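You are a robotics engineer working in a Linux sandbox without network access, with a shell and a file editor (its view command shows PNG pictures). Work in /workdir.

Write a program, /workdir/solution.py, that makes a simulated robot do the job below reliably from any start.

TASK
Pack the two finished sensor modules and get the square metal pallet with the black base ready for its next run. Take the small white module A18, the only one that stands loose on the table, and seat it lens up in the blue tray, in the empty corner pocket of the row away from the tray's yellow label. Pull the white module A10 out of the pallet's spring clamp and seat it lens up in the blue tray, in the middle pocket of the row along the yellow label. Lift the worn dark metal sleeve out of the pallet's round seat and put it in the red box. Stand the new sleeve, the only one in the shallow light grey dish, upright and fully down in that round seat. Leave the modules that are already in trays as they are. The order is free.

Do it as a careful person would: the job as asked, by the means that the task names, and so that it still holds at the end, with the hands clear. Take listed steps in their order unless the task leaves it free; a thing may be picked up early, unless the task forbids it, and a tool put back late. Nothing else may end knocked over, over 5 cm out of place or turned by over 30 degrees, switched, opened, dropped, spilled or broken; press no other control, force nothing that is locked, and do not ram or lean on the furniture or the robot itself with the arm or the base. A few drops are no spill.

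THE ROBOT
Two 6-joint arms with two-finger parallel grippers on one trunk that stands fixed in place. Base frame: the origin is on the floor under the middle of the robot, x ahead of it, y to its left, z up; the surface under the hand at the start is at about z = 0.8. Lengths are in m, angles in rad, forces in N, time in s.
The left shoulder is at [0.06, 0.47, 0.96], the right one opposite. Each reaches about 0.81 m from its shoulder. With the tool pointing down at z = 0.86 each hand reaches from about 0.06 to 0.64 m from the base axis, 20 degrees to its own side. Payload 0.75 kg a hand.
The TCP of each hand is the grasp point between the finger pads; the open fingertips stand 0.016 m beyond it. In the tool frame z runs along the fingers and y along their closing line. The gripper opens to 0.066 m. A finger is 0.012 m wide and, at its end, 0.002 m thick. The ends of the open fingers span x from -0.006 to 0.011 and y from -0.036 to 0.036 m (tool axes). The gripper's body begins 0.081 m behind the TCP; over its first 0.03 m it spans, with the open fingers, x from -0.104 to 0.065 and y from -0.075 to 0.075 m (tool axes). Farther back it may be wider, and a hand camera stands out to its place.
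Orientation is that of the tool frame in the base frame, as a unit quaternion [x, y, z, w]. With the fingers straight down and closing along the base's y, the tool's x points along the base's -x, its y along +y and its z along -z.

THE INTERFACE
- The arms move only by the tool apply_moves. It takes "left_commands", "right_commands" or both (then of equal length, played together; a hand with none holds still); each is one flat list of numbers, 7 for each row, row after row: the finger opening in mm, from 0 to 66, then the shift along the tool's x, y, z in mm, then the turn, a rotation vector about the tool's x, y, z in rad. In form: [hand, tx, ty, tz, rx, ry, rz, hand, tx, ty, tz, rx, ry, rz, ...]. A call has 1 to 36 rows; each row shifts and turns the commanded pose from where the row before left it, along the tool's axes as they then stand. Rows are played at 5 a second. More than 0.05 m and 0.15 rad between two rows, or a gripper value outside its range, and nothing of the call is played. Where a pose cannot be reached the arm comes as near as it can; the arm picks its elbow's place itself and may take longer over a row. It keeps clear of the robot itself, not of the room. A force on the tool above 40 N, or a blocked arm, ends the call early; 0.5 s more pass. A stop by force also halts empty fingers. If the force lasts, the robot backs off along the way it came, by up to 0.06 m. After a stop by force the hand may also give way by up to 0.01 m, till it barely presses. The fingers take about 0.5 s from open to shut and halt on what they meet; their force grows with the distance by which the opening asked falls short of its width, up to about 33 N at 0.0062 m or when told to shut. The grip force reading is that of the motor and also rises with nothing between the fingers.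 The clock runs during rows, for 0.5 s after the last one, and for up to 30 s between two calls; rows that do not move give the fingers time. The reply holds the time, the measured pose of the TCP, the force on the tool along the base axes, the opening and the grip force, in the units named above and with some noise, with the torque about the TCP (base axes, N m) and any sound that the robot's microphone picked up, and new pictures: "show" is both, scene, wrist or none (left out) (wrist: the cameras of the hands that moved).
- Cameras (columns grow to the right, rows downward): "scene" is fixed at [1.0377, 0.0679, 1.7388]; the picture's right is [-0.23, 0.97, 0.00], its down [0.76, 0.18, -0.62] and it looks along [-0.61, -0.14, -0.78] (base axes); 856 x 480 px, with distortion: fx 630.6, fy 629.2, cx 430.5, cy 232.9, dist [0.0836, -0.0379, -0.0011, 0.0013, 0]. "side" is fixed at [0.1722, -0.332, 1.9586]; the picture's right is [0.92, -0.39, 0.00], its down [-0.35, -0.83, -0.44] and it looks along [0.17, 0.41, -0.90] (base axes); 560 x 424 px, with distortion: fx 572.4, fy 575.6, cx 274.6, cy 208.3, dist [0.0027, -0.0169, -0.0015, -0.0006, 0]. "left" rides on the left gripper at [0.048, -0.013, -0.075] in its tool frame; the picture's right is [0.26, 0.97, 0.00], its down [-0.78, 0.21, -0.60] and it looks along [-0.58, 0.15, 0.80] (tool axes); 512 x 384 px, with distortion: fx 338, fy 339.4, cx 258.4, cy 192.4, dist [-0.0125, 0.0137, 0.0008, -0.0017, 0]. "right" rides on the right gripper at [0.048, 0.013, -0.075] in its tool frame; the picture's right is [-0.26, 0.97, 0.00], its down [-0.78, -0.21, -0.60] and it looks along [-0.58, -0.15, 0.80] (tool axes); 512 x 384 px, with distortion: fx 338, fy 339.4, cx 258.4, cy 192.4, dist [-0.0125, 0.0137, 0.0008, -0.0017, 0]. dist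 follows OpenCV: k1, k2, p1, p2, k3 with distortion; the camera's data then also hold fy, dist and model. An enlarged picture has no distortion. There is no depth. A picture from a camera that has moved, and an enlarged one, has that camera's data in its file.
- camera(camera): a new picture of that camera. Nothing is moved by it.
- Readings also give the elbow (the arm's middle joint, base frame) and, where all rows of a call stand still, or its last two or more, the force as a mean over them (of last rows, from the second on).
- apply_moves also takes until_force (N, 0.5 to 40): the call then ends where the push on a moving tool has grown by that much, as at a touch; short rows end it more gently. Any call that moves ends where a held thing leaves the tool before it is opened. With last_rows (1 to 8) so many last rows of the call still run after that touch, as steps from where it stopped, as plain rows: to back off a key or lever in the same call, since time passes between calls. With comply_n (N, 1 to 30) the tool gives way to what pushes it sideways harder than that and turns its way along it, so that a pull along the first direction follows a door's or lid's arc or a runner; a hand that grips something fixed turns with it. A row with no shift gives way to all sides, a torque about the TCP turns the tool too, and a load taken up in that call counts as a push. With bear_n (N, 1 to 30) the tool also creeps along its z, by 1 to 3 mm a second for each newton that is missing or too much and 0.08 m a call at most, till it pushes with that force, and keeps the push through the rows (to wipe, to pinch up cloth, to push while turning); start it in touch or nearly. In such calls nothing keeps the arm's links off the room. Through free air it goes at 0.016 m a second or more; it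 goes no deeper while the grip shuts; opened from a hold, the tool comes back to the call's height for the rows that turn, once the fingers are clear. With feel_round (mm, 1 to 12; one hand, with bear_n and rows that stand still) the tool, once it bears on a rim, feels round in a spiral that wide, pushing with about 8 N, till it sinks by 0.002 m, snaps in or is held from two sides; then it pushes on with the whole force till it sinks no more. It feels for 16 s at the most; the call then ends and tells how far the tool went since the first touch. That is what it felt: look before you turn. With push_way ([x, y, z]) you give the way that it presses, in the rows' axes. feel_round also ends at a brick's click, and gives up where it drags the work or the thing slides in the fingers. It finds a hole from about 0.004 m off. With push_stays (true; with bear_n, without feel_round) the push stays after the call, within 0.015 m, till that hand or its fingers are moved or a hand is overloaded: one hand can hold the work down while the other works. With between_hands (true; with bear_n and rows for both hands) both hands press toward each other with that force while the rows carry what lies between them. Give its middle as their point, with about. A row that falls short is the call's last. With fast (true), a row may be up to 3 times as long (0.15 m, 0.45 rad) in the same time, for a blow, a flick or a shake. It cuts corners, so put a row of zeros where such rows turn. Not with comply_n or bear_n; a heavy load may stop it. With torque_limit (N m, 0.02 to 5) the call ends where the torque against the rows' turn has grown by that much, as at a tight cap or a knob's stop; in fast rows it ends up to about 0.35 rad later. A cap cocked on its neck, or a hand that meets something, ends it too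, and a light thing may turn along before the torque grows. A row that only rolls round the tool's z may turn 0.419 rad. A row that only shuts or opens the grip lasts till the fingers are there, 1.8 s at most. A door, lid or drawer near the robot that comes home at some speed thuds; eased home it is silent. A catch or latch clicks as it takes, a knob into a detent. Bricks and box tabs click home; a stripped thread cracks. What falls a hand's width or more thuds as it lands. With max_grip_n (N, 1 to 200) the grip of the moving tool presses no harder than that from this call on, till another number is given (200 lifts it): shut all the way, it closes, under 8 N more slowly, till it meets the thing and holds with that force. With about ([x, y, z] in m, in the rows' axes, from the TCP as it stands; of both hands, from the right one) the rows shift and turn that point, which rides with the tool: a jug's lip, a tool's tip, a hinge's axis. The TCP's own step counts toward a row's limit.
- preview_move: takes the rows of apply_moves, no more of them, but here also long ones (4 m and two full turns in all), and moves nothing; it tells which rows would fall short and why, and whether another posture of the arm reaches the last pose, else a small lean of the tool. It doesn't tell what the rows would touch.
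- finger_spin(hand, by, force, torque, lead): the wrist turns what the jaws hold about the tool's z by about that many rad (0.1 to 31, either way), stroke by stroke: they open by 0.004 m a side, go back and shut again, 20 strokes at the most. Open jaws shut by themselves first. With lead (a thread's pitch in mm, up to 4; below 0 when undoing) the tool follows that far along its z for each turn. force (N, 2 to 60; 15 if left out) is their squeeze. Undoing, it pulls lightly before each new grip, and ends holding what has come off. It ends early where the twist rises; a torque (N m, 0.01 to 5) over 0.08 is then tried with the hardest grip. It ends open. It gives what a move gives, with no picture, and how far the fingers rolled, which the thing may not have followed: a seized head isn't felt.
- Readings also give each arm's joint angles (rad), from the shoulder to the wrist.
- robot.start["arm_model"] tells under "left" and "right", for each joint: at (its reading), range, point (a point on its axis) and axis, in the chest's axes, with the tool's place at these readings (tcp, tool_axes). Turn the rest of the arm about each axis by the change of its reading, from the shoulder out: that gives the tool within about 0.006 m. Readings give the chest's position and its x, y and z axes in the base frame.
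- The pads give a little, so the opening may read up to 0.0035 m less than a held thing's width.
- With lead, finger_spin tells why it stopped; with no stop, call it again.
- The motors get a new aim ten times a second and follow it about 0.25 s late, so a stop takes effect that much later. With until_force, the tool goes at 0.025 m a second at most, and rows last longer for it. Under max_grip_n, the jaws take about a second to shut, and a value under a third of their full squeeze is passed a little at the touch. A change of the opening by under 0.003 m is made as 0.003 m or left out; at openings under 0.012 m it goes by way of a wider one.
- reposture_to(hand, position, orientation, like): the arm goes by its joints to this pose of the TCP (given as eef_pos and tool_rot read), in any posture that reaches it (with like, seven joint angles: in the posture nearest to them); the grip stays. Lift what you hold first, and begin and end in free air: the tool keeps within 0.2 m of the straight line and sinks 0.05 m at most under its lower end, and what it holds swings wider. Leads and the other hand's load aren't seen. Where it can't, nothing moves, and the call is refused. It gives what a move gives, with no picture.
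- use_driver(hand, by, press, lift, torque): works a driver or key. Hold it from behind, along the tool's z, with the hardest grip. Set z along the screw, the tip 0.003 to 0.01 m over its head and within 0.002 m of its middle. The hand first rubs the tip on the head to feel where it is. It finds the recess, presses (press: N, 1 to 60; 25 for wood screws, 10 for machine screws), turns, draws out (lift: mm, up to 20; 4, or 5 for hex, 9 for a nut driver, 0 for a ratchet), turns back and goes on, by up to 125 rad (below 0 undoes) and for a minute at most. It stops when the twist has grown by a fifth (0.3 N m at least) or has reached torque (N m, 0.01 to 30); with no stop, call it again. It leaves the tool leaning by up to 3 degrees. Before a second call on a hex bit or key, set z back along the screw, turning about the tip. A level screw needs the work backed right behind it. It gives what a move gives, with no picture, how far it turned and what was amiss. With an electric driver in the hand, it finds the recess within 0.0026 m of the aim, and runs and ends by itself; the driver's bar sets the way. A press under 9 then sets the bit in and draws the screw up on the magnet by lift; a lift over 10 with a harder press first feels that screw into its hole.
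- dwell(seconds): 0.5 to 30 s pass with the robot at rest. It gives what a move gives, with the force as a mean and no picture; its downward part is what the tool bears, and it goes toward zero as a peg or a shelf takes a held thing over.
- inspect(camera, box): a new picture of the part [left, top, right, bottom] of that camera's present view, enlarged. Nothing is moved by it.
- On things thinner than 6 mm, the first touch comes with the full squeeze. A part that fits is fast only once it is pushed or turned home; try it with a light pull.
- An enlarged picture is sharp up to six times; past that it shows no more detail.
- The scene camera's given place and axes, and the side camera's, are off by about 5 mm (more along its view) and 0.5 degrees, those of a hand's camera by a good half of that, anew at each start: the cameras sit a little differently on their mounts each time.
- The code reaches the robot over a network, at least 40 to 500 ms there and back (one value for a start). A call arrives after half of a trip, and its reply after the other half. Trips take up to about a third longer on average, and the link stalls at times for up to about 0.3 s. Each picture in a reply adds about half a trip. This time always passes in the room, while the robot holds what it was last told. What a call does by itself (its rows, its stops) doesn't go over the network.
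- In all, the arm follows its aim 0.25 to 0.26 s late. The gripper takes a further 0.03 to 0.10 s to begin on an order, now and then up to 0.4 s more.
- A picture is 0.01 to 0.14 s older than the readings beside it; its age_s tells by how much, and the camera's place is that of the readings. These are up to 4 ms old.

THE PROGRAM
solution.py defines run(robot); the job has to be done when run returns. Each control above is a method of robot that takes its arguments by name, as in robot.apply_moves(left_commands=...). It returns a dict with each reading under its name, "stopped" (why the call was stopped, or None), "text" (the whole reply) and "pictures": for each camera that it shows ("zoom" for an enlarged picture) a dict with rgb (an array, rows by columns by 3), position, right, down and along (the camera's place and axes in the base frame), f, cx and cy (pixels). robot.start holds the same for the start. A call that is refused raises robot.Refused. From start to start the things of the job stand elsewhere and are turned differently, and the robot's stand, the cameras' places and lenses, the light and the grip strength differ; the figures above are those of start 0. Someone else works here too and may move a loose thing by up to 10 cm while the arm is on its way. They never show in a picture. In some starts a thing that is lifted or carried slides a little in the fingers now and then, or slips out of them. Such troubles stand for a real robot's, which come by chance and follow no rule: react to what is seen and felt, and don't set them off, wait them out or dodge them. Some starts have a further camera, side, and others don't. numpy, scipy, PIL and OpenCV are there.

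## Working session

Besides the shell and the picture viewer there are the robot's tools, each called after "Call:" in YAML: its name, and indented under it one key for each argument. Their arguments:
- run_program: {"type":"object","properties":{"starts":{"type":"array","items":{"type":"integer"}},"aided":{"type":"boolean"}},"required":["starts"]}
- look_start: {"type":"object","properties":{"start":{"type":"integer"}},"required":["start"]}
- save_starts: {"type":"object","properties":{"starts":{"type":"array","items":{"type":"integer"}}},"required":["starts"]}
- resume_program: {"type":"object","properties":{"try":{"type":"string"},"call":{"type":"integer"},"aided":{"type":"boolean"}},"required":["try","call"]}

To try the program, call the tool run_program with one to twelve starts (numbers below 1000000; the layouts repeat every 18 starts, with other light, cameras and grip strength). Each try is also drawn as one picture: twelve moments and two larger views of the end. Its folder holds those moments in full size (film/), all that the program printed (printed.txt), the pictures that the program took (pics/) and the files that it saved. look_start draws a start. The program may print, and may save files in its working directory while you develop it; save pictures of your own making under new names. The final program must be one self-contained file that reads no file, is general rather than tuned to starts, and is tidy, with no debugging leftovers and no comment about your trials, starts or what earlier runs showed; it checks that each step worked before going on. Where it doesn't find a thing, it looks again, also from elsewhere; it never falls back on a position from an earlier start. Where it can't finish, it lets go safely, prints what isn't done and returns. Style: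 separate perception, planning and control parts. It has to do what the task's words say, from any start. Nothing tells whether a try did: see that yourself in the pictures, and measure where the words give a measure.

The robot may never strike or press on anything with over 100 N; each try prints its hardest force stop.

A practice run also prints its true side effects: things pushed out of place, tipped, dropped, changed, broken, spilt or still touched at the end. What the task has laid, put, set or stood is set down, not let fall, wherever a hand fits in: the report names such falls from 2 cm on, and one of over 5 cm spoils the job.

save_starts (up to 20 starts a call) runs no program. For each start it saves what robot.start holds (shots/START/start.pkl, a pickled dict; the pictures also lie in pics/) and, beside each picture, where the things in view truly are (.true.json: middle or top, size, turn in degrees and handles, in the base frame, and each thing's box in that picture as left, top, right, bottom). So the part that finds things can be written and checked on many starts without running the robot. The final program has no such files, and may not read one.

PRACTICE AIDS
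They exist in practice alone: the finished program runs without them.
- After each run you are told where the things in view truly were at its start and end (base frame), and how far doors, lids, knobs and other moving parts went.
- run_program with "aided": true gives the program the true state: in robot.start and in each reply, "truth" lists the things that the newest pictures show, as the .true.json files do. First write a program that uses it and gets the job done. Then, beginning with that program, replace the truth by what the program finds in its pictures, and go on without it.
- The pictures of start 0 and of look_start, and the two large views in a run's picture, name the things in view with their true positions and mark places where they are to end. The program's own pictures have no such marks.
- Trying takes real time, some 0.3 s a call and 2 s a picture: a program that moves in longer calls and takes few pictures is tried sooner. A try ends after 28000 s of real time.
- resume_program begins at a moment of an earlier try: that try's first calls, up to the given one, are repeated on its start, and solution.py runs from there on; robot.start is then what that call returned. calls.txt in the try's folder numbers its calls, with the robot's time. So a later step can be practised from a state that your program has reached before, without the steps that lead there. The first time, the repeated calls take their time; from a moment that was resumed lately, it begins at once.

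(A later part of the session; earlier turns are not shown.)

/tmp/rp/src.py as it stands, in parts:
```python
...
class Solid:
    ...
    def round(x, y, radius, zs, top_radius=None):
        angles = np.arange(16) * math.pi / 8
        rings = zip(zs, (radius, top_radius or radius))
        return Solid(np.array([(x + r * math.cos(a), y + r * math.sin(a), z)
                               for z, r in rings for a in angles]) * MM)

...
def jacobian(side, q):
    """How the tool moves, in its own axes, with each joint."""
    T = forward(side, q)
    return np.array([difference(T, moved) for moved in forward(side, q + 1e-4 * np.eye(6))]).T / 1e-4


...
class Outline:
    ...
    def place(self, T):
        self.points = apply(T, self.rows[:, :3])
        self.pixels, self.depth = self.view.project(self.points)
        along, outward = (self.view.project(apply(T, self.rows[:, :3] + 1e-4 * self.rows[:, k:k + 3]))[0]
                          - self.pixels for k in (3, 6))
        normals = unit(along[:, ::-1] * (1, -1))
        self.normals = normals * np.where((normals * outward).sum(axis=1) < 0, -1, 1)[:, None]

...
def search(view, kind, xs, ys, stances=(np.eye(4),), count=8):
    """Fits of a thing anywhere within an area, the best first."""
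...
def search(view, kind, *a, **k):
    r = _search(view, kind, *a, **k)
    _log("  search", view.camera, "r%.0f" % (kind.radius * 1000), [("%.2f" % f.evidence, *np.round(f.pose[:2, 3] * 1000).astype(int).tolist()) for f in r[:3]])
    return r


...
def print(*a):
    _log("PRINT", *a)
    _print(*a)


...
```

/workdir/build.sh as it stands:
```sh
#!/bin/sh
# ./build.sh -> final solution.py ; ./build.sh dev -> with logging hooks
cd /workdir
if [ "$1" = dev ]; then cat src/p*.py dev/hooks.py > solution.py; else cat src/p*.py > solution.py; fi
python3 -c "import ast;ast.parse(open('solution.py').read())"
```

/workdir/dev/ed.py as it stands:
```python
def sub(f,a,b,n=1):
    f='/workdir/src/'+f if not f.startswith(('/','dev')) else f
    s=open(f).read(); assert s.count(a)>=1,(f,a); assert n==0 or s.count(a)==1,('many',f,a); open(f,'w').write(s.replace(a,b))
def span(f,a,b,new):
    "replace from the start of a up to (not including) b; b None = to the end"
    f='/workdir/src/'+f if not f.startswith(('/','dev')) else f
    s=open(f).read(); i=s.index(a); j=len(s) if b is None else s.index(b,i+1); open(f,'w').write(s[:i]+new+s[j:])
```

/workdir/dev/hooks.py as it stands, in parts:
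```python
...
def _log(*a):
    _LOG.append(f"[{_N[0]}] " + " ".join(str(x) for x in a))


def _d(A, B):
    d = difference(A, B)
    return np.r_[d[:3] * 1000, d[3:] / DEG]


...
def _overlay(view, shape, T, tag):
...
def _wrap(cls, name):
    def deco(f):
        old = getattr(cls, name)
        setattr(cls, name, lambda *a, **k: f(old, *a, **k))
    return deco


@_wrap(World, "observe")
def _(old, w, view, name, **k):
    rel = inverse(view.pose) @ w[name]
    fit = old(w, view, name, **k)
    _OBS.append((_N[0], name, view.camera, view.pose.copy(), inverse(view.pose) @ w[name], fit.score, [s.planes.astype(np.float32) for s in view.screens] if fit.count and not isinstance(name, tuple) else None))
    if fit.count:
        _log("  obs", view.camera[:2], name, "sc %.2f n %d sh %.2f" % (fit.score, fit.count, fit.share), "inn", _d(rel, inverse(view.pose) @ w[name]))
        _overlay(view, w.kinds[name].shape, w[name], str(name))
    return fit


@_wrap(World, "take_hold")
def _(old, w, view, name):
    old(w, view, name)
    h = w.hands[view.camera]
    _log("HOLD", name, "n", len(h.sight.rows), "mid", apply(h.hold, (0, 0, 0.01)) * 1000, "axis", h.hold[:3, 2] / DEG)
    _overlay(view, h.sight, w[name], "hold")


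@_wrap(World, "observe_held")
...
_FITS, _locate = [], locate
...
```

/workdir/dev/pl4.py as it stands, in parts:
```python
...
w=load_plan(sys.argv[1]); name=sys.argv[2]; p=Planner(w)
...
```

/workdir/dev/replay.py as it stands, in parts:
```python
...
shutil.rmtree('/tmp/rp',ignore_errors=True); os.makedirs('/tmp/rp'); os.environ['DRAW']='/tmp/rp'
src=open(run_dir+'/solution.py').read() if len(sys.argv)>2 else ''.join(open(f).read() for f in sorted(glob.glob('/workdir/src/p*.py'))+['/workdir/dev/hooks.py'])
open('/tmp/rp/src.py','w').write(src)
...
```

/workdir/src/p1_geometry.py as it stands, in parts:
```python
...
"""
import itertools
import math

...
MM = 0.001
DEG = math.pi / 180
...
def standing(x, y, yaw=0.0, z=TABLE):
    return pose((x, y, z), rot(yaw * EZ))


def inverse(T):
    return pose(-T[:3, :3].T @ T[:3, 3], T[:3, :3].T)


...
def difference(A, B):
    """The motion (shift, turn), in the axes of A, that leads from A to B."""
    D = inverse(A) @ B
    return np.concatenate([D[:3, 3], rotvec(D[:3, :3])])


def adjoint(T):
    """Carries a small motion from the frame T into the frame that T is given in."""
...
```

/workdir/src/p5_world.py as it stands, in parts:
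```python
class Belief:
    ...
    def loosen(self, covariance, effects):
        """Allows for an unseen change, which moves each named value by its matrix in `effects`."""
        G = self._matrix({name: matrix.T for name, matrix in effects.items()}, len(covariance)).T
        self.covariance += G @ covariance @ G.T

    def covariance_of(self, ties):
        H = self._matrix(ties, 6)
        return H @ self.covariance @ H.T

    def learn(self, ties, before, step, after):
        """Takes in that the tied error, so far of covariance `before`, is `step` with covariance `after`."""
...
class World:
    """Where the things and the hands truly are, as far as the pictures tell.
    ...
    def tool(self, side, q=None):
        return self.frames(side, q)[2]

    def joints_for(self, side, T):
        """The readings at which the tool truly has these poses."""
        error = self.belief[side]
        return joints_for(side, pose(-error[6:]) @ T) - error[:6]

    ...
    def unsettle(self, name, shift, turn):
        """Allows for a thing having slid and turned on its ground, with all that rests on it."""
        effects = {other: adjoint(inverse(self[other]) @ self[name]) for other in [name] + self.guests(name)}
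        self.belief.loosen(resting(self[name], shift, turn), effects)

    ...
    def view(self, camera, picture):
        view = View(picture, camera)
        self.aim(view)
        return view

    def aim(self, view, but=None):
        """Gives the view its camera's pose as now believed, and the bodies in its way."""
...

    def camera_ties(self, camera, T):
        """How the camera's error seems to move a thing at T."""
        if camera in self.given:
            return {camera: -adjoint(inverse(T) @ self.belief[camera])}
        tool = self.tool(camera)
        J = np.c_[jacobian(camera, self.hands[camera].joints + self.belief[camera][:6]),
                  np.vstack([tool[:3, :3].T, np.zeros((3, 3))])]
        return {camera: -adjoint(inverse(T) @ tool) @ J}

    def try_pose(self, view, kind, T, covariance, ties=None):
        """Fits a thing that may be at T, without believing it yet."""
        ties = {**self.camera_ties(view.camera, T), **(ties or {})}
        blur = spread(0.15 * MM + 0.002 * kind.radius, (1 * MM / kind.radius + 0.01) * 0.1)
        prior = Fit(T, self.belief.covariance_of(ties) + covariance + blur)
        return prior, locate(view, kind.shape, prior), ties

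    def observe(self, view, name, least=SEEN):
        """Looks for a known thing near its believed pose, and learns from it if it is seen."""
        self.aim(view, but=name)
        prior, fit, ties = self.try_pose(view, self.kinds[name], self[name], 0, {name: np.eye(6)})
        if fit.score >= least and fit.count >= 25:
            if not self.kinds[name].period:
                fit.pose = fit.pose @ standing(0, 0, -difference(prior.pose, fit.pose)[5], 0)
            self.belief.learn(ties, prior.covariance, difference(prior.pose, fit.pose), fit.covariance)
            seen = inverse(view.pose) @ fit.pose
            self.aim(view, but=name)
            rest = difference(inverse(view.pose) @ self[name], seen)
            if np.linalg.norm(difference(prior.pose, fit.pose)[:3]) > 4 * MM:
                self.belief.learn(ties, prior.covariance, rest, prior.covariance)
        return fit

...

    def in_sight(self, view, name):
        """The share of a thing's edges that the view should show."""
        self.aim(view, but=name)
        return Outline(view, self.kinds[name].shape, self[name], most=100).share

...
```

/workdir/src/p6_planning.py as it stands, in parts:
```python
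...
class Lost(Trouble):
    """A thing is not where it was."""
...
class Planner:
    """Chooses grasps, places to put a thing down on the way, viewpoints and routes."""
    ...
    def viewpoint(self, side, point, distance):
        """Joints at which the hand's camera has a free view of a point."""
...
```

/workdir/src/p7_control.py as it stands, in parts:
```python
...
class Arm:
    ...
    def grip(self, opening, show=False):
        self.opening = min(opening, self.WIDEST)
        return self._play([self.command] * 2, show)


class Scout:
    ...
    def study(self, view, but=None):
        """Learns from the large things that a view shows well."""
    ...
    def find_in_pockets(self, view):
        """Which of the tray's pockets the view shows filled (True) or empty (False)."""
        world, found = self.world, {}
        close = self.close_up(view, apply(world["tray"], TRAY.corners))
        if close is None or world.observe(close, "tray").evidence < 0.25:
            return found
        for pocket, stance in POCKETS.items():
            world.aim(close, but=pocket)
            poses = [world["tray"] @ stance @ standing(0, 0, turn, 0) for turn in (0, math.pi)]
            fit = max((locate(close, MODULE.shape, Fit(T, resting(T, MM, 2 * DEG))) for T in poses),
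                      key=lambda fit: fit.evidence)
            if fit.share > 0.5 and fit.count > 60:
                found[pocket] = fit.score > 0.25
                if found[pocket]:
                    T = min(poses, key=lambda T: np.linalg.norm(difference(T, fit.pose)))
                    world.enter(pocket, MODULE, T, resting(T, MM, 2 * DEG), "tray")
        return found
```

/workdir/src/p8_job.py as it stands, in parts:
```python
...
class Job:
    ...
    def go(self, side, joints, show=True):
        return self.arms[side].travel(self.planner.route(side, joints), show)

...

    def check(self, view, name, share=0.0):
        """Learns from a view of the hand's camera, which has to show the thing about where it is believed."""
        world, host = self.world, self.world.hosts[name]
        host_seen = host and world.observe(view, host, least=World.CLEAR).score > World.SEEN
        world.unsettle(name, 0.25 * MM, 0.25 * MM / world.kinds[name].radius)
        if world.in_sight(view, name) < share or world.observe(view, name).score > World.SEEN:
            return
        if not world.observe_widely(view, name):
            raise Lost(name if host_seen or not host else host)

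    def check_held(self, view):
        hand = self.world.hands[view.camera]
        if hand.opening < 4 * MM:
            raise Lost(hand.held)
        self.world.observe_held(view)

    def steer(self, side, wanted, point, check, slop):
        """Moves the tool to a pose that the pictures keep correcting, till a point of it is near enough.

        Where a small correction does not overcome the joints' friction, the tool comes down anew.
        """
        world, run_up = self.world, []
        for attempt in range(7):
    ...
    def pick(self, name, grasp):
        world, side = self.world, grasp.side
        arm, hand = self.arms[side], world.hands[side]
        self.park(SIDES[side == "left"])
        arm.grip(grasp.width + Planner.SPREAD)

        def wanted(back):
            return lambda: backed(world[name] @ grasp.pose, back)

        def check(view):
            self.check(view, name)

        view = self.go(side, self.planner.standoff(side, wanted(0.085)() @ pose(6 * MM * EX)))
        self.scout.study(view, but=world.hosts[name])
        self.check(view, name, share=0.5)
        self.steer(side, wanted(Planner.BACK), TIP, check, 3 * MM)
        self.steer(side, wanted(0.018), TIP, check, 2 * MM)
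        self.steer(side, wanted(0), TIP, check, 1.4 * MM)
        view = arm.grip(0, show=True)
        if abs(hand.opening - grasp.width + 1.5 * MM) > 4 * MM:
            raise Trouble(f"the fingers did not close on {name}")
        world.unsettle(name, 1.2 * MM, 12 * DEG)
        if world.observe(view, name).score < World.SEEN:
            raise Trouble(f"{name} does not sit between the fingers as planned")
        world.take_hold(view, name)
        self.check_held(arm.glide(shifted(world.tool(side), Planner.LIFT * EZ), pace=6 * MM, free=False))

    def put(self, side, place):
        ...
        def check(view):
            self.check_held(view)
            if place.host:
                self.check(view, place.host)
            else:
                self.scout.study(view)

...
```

```bash
cd /workdir; ls runs | tail -30 | tr '\n' ' '; python3 - <<'E'
import re,glob
for d in sorted(glob.glob('/workdir/runs/01[23]_start*')):
    L=open(d+'/log.txt').read().split('\n')
    out=[]
    for i,l in enumerate(L):
        if 'PLAN A18' in l and 'to' in l:
            # the observations at the next standoff
            j=i+1; got=[]
            while j<len(L) and 'STEER' not in L[j] and 'PLAN' not in L[j]:
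                m=re.search(r'obs (\w\w) (\S+) sc (\S+) n \d+ sh (\S+) inn \[(.*)\]',L[j])
                if m:
                    v=[float(x) for x in m.group(5).split()]
                    got.append('%s:%s/%.0f'%(m.group(2)[:4],m.group(3)[1:],sum(x*x for x in v[:3])**.5))
                    if m.group(2)=='A18': break
                j+=1
            if got and got[-1].startswith('A18'): out.append(' '.join(got))
    print(d[-12:], ' | '.join(out))
E
```

```text
005_start12 006_start12 007_start12 008_start12 008_start2 009_start12 010_start12 010_start7 011_start0 011_start12 011_start3 011_start7 012_start0 012_start1 012_start2 012_start4 012_start5 012_start6 012_start7 012_start8 013_start10 013_start11 013_start13 013_start14 013_start15 013_start16 013_start17 013_start7 013_start8 013_start9 s/012_start0 pall:.53/0 tray:.40/5 post:.77/2 A18:.50/2
s/012_start1 post:.50/3 A18:.52/1
s/012_start2 tray:.38/3 A18:.46/2
s/012_start4 pall:.55/8 box:.78/2 dish:.36/6 A18:.44/2 | pall:.67/3 box:.76/1 dish:.53/1 A18:0.06/0 | dish:.24/0 post:.69/5 A18:.39/5
s/012_start5 dish:.58/3 A18:.53/2 | pall:.64/17 tray:.50/7 A18:.51/4
s/012_start6 tray:.54/16 post:.82/2 A18:.42/2
s/012_start7 pall:.60/6 tray:.42/1 A18:.35/1 | pall:.57/1 tray:.44/0 A18:.34/1 | pall:.58/7 dish:.49/2 A18:.35/4 | pall:.48/21 dish:.42/7 A18:0.25/0 | pall:.45/7 dish:.35/7 A18:0.27/0 | pall:.43/4 dish:.35/7 A18:0.25/0 | pall:.41/5 dish:.36/7 A18:0.27/0 | pall:.35/8 dish:.16/0 A18:0.19/0
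s/012_start8 post:.75/37 A18:.04/1 | dish:0.03/0 A18:.41/46
/013_start10 A18:.52/4 | A18:.57/1
/013_start11 A18:0.04/0 | A18:.46/3
/013_start13 A18:0.04/0 | A18:.52/5
/013_start14 dish:.63/8 A18:.43/2 | pall:.62/4 A18:.20/1
/013_start15 A18:.43/4
/013_start16 A18:.51/7 | A18:.51/44 | tray:.39/1 post:.56/2 dish:.53/2 pall:.55/0 A18:.57/0
/013_start17 A18:.51/1
s/013_start7 dish:.53/1 A18:.41/3
s/013_start8 A18:.54/2 | A18:.57/15
s/013_start9 A18:.58/4 | dish:.57/15 pall:.57/3 A18:.45/0
```

```bash
cd /workdir; python3 - <<'E'
import re,glob,collections,numpy as np
D=collections.defaultdict(list)
for d in sorted(glob.glob('/workdir/runs/01[23]_start*')):
    if d.endswith(('013_start10','013_start13','012_start7','012_start8')): continue
    for l in open(d+'/log.txt'):
        m=re.search(r'obs (le|ri) (\S+) sc (\S+) n (\d+) sh (\S+)',l)
        if m: D[m.group(2)].append((float(m.group(5)),float(m.group(3)),d[-11:],l.split()[0]))
for k,v in D.items():
    print(k)
    for a,b in ((0,.1),(.1,.2),(.2,.3),(.3,.5),(.5,1.1)):
        s=np.array([x[1] for x in v if a<=x[0]<b])
        if len(s): print('   share',a,b,len(s),np.percentile(s,[0,2,10,50]).round(2), [x[2]+x[3] for x in v if a<=x[0]<b and x[1]<.25][:5] if a>=.3 else '')
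E
```

```text
pallet
   share 0 0.1 6 [0.34 0.36 0.42 0.58] 
   share 0.1 0.2 19 [0.52 0.52 0.53 0.63] 
   share 0.2 0.3 142 [0.44 0.47 0.49 0.56] 
   share 0.3 0.5 100 [0.45 0.49 0.53 0.58] []
   share 0.5 1.1 80 [0.3  0.33 0.46 0.6 ] []
tray
   share 0 0.1 15 [0.15 0.17 0.29 0.5 ] 
   share 0.1 0.2 30 [0.23 0.26 0.37 0.52] 
   share 0.2 0.3 81 [0.18 0.39 0.44 0.55] 
   share 0.3 0.5 152 [0.38 0.4  0.47 0.55] []
   share 0.5 1.1 28 [0.39 0.4  0.46 0.58] []
box
   share 0.1 0.2 6 [0.37 0.39 0.48 0.65] 
   share 0.2 0.3 19 [0.56 0.57 0.62 0.67] 
   share 0.3 0.5 56 [0.24 0.26 0.56 0.67] ['013_start16[30]']
   share 0.5 1.1 23 [0.53 0.53 0.58 0.71] []
dish
   share 0.1 0.2 1 [0.24 0.24 0.24 0.24] 
   share 0.2 0.3 3 [0.52 0.52 0.54 0.63] 
   share 0.3 0.5 33 [0.36 0.39 0.53 0.66] []
   share 0.5 1.1 107 [-0.23  0.37  0.5   0.65] ['/012_start1[15]']
post
   share 0 0.1 3 [0.52 0.53 0.57 0.77] 
   share 0.1 0.2 8 [0.33 0.34 0.39 0.58] 
   share 0.2 0.3 2 [0.63 0.63 0.64 0.7 ] 
   share 0.3 0.5 9 [0.45 0.47 0.53 0.6 ] []
   share 0.5 1.1 23 [0.4  0.45 0.57 0.62] []
worn
   share 0.3 0.5 5 [0.28 0.29 0.35 0.52] []
   share 0.5 1.1 98 [0.29 0.32 0.44 0.56] []
A10
   share 0.5 1.1 96 [0.31 0.32 0.36 0.47] []
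A18
   share 0.3 0.5 4 [-0.06 -0.03  0.09  0.46] ['/012_start4[62]']
   share 0.5 1.1 161 [-0.09  0.01  0.39  0.5 ] ['/012_start4[63]', '013_start11[48]', '013_start11[48]', '013_start14[72]', '013_start14[73]']
new
   share 0.5 1.1 113 [-0.12  0.42  0.58  0.71] ['/013_start7[92]', '/013_start7[94]']
```

```bash
cd /workdir; python3 - <<'E'
import sys; sys.path.insert(0,'/workdir/dev')
from ed import *
span('p5_world.py','    def observe(self, view, name, least=SEEN):','    def in_sight(','''    def observe(self, view, name, least=SEEN, within=np.inf):
        """Looks for a known thing near its believed pose, and learns from it; whether it is seen."""
        self.aim(view, but=name)
        prior, fit, ties = self.try_pose(view, self.kinds[name], self[name], 0, {name: np.eye(6)})
        if not self.kinds[name].period:
            fit.pose = fit.pose @ standing(0, 0, -difference(prior.pose, fit.pose)[5], 0)
        step = difference(prior.pose, fit.pose)
        if fit.score < least or fit.count < 25 or np.linalg.norm(step[:3]) > within:
            return False
        self.belief.learn(ties, prior.covariance, step, fit.covariance)
        seen = inverse(view.pose) @ fit.pose
        self.aim(view, but=name)
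        if np.linalg.norm(step[:3]) > 4 * MM:
            rest = difference(inverse(view.pose) @ self[name], seen)
            self.belief.learn(ties, prior.covariance, rest, prior.covariance)
        return True

    def observe_widely(self, view, name):
        """Looks farther out for a thing, as if it had been nudged or the arm's error had changed."""
        kept = self.belief.covariance.copy()
        self.belief.loosen(self.ARM_ERROR / 12, {view.camera: np.eye(9)})
        self.unsettle(name, 4 * MM, 6 * DEG)
        seen = self.observe(view, name, least=self.CLEAR, within=0.015)
        if not seen:
            self.belief.covariance = kept
        return seen

    def doubt(self, side, name):
        """How far off a thing may be from where the hand, as it stands, would expect it."""
        ties = {**self.camera_ties(side, self.tool(side)), name: adjoint(inverse(self.tool(side)) @ self[name])}
        return math.sqrt(np.linalg.eigvalsh(self.belief.covariance_of(ties)[:3, :3]).max())

''')
sub('p7_control.py','if close is None or world.observe(close, "tray").evidence < 0.25:','if close is None or not world.observe(close, "tray", least=0.25):')
span('p8_job.py','    def check(self, view, name, share=0.0):','    def check_held(','''    def check(self, view, name, share=0.0):
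        """Learns from the hand's view, which has to show a thing if that share of it should be in sight."""
        world = self.world
        if world.hosts[name]:
            self.check(view, world.hosts[name], share=0.3)
        world.unsettle(name, 0.25 * MM, 0.25 * MM / world.kinds[name].radius)
        if world.in_sight(view, name) < share:
            world.observe(view, name, least=World.CLEAR)
        elif not (world.observe(view, name) or world.observe_widely(view, name)):
            raise Lost(name)

    def take_bearings(self, side, name):
        """Shows the hand's camera the large things near a thing, if the arm's error is not yet known well."""
        world = self.world
        nearest = sorted((other for other in ("pallet", "tray", "box", "dish") if other in world),
                         key=lambda other: np.linalg.norm(world[other][:3, 3] - world[name][:3, 3]))
        for other in nearest:
            if world.doubt(side, name) > 7 * MM:
                with contextlib.suppress(Trouble):
                    self.scout.study(self.go(side, self.planner.viewpoint(side, world[other][:3, 3], 0.25)))

''')
sub('p8_job.py','self.check(view, place.host)','self.check(view, place.host, share=0.3)')
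sub('p8_job.py','if world.observe(view, name).score < World.SEEN:','if not world.observe(view, name):')
sub('p8_job.py','''        arm.grip(grasp.width + Planner.SPREAD)

''','''        arm.grip(grasp.width + Planner.SPREAD)
        if not world.hosts[name]:
            self.take_bearings(side, name)

''')
sub('p1_geometry.py','import itertools\n','import contextlib\nimport itertools\n')
span('dev/hooks.py','@_wrap(World, "observe")','@_wrap(World, "take_hold")','''@_wrap(World, "observe")
def _(old, w, view, name, **k):
    rel = inverse(view.pose) @ w[name]
    seen = old(w, view, name, **k)
    fit = _FITS[-1]
    if fit.count:
        _log("  obs", view.camera[:2], name, "sc %.2f n %d sh %.2f" % (fit.score, fit.count, fit.share), "inn", _d(rel, inverse(view.pose) @ w[name]), "" if seen else "UNSEEN")
        _overlay(view, w.kinds[name].shape, w[name], str(name))
    return seen


@_wrap(World, "doubt")
def _(old, w, side, name):
    r = old(w, side, name)
    _log("  doubt", side, name, "%.1f" % (r * 1000))
    return r


''')
E
sed -i 's/^        _pk.dump(_OBS.*$//' dev/hooks.py; ./build.sh dev; cat dev/replay.py; cat dev/pl4.py; cat dev/pl1.py
```

```text
# python3 dev/replay.py RUN [old]: replays recorded replies through the current (or that run's) code; overlays in /tmp/rp
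import sys,os,pickle,glob,shutil,cv2
run_dir='/workdir/runs/'+sys.argv[1]
shutil.rmtree('/tmp/rp',ignore_errors=True); os.makedirs('/tmp/rp'); os.environ['DRAW']='/tmp/rp'
src=open(run_dir+'/solution.py').read() if len(sys.argv)>2 else ''.join(open(f).read() for f in sorted(glob.glob('/workdir/src/p*.py'))+['/workdir/dev/hooks.py'])
open('/tmp/rp/src.py','w').write(src)
G={}; exec(compile(src,'/tmp/rp/src.py','exec'),G)
REC=pickle.load(open(run_dir+'/rec.pkl','rb'))
def fat(rep): return dict(rep,pictures={k:dict(c,rgb=cv2.imdecode(c['rgb'],1)) for k,c in rep['pictures'].items()})
class End(BaseException): pass
class Fake:
    class Refused(Exception): pass
    def __init__(s): s.start=fat(REC[0][2]); s.i=0
    def __getattr__(s,name):
        def call(**kw):
            s.i+=1
            if s.i>=len(REC) or REC[s.i][0]!=name: raise End(f'diverged at {s.i}')
            return fat(REC[s.i][2])
        return call
G['run'](Fake())
from lib import *
import time
w=load_plan(sys.argv[1]); name=sys.argv[2]; p=Planner(w)
goal={'A18':Place("tray", POCKETS[1,-1], 4 * MM, 1.5 * MM),'A10':Place("tray", POCKETS[-1, 0], 4 * MM, 1.5 * MM),'new':Place("pallet", SEAT, 4.2 * MM, 1.3 * MM),'worn':Place("box", BOX_FLOOR, leeway=12 * MM)}[name]
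o=[]
for g in grasps_of(w.kinds[name]):
    T=w[name]@g.pose; a=float(p._awkwardness(g.side,T))
    if np.isfinite(a):
        room=Room(w,g.side,g.width+p.SPREAD,w.hulls(name),name); q=w.joints_for(g.side,T)
        t=p._tightness(room,T)
        G=[goal.turned(k).pose(w)@g.pose for k in (0,math.pi)]
        o.append((a+g.cost+min(t,99),g.side,g.width*1000,yaw_of(g.pose)/DEG,math.degrees(math.asin(g.pose[2,0])),a,t,q[2]-STRAIGHT_ELBOW,min(float(p._awkwardness(g.side,x))+p._tightness(room,x) for x in G)))
for r in sorted(o)[:10]: print('%.1f %s w%.0f yaw %.0f tilt %.0f awk %.1f tight %.1f bend %.2f goal %.1f'%r)
t=time.time(); g,pl=p.carriage(name,goal); print(g.side,g.width,math.degrees(math.asin(g.pose[2,0])),pl.host,pl.pose(w)[:3,3],time.time()-t)
from lib import *
from t2 import knob
import time
def truth_world(i):
    st=pickle.load(open(f'/workdir/shots/{i}/start.pkl','rb')); w=World(st); th=things(i); k=knob(i)
    if np.isnan(k[0]): k=np.array([.64,th['pallet'][1,3]+.24,0])
    th['post']=standing(*(k+[-.04,-.52,0])[:2])
    for n,kind in dict(pallet=PALLET,tray=TRAY,box=BOX,dish=DISH,post=POST,A18=MODULE,A10=MODULE,A17=MODULE,worn=WORN_SLEEVE,new=NEW_SLEEVE).items():
        w.enter(n,kind,th[n],resting(th[n],.01,5*DEG))
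    v=w.view('scene',st['pictures']['scene'])
    for n in ('pallet','tray','box','dish','post'): w.observe(v,n)
    w.aim(v); w.clutter.add(v,w.hulls())
    if 'side' in st['pictures']:
        v2=w.view('side',st['pictures']['side'])
        for n in ('pallet','tray','box','dish','post'): w.observe(v2,n)
        w.aim(v2); w.clutter.add(v2,w.hulls())
    for n in th: w.belief.values[n]=th[n]
    for s in SIDES: w.hands[s].joints=joints_for(s,pose((.26,.38*(1 if s=='left' else -1),1.12),POINTING_DOWN))
    return w,v
def cmap(w,P,v):
    f,_=overhead(v,(.15,.9),(-.7,.7),TABLE,.002); im=f.rgb[:375,:700,::-1].copy(); c=w.clutter
    up=lambda a:cv2.resize(np.float32(a),(700,375),interpolation=0)
    im[...,1]=np.clip(im[...,1]+up(c.bare)*40,0,255); im[...,2]=np.clip(im[...,2]+up(c.heights)*1800,0,255)
    for s in P._free_spots('new'): cv2.circle(im,tuple(((s.pose(w)[:2,3]-(.15,-.7))/.002).astype(int)[::-1].tolist()),3,(255,0,0),-1)
    return im
if __name__=='__main__':
  for i in range(int(sys.argv[1]),18,int(sys.argv[2])):
    w,v=truth_world(i); P=Planner(w); cv2.imwrite(f'/tmp/cl{i}.png',cmap(w,P,v)); out=[]; t0=time.time()
    for name,goal in (('worn',Place('box',BOX_FLOOR)),('A10',Place('tray',POCKETS[-1,0])),('A18',Place('tray',POCKETS[1,-1])),('new',Place('pallet',SEAT))):
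        o=name+':'
        for k in range(3):
            try: g,pl=P.carriage(name,goal)
            except Trouble as e: o+=' FAIL'; break
            T=w[name]@g.pose; U=pl.pose(w)@g.pose; r=Room(w,g.side,g.width+.013,name)
            o+=' %s%.0f t%+.0f s%.0f/%.0f'%(g.side[0],g.width*1000,math.degrees(math.asin(g.pose[2,0])),r.slack(w.joints_for(g.side,T))[1]*1000,r.slack(w.joints_for(g.side,U))[1]*1000)
            w.belief.values[name]=pl.pose(w)
            if pl.host==goal.host and np.allclose(pl.stance[:3,3],goal.stance[:3,3]): break
            o+=' @(%.2f,%.2f)'%tuple(pl.pose(w)[:2,3])+(pl.host or '')
        out.append(o)
    print(i,' | '.join(out),'spots',len(P._free_spots('new')),'%.0fs'%(time.time()-t0),flush=True)
```

```bash
cd /workdir; python3 - <<'E'
import sys; sys.path.insert(0,'/workdir/dev')
from ed import *
span('p5_world.py','    def doubt(self, side, name):','    def in_sight(','''    def doubt(self, side, q, name):
        """How far off a thing may be from where the hand, at these joint readings, would expect it."""
        ties = {**self.camera_ties(side, self[name], q), name: np.eye(6)}
        return math.sqrt(np.linalg.eigvalsh(self.belief.covariance_of(ties)[:3, :3]).max())

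''')
span('p5_world.py','    def camera_ties(self, camera, T):','    def try_pose(','''    def camera_ties(self, camera, T, q=None):
        """How the camera's error seems to move a thing at T."""
        if camera in self.given:
            return {camera: -adjoint(inverse(T) @ self.belief[camera])}
        q = self.hands[camera].joints if q is None else q
        tool = self.tool(camera, q)
        J = np.c_[jacobian(camera, q + self.belief[camera][:6]), np.vstack([tool[:3, :3].T, np.zeros((3, 3))])]
        return {camera: -adjoint(inverse(T) @ tool) @ J}

''')
span('p8_job.py','    def take_bearings(self, side, name):','    def check_held(','''    def take_bearings(self, side, name, grasp):
        """Shows the hand's camera the large things near a thing, till the arm's error is known well there."""
        world = self.world
        nearest = sorted((other for other in ("pallet", "tray", "box", "dish") if other in world),
                         key=lambda other: np.linalg.norm(world[other][:3, 3] - world[name][:3, 3]))
        for other in nearest[:2]:
            if world.doubt(side, world.joints_for(side, world[name] @ grasp.pose), name) > 7 * MM:
                with contextlib.suppress(Trouble):
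                    self.scout.study(self.go(side, self.planner.viewpoint(side, world[other][:3, 3], 0.25)))

''')
sub('p8_job.py','self.take_bearings(side, name)','self.take_bearings(side, name, grasp)')
sub('dev/hooks.py','''def _(old, w, side, name):
    r = old(w, side, name)''','''def _(old, w, side, q, name):
    r = old(w, side, q, name)''')
E
./build.sh dev
```

```text
(no output)
```

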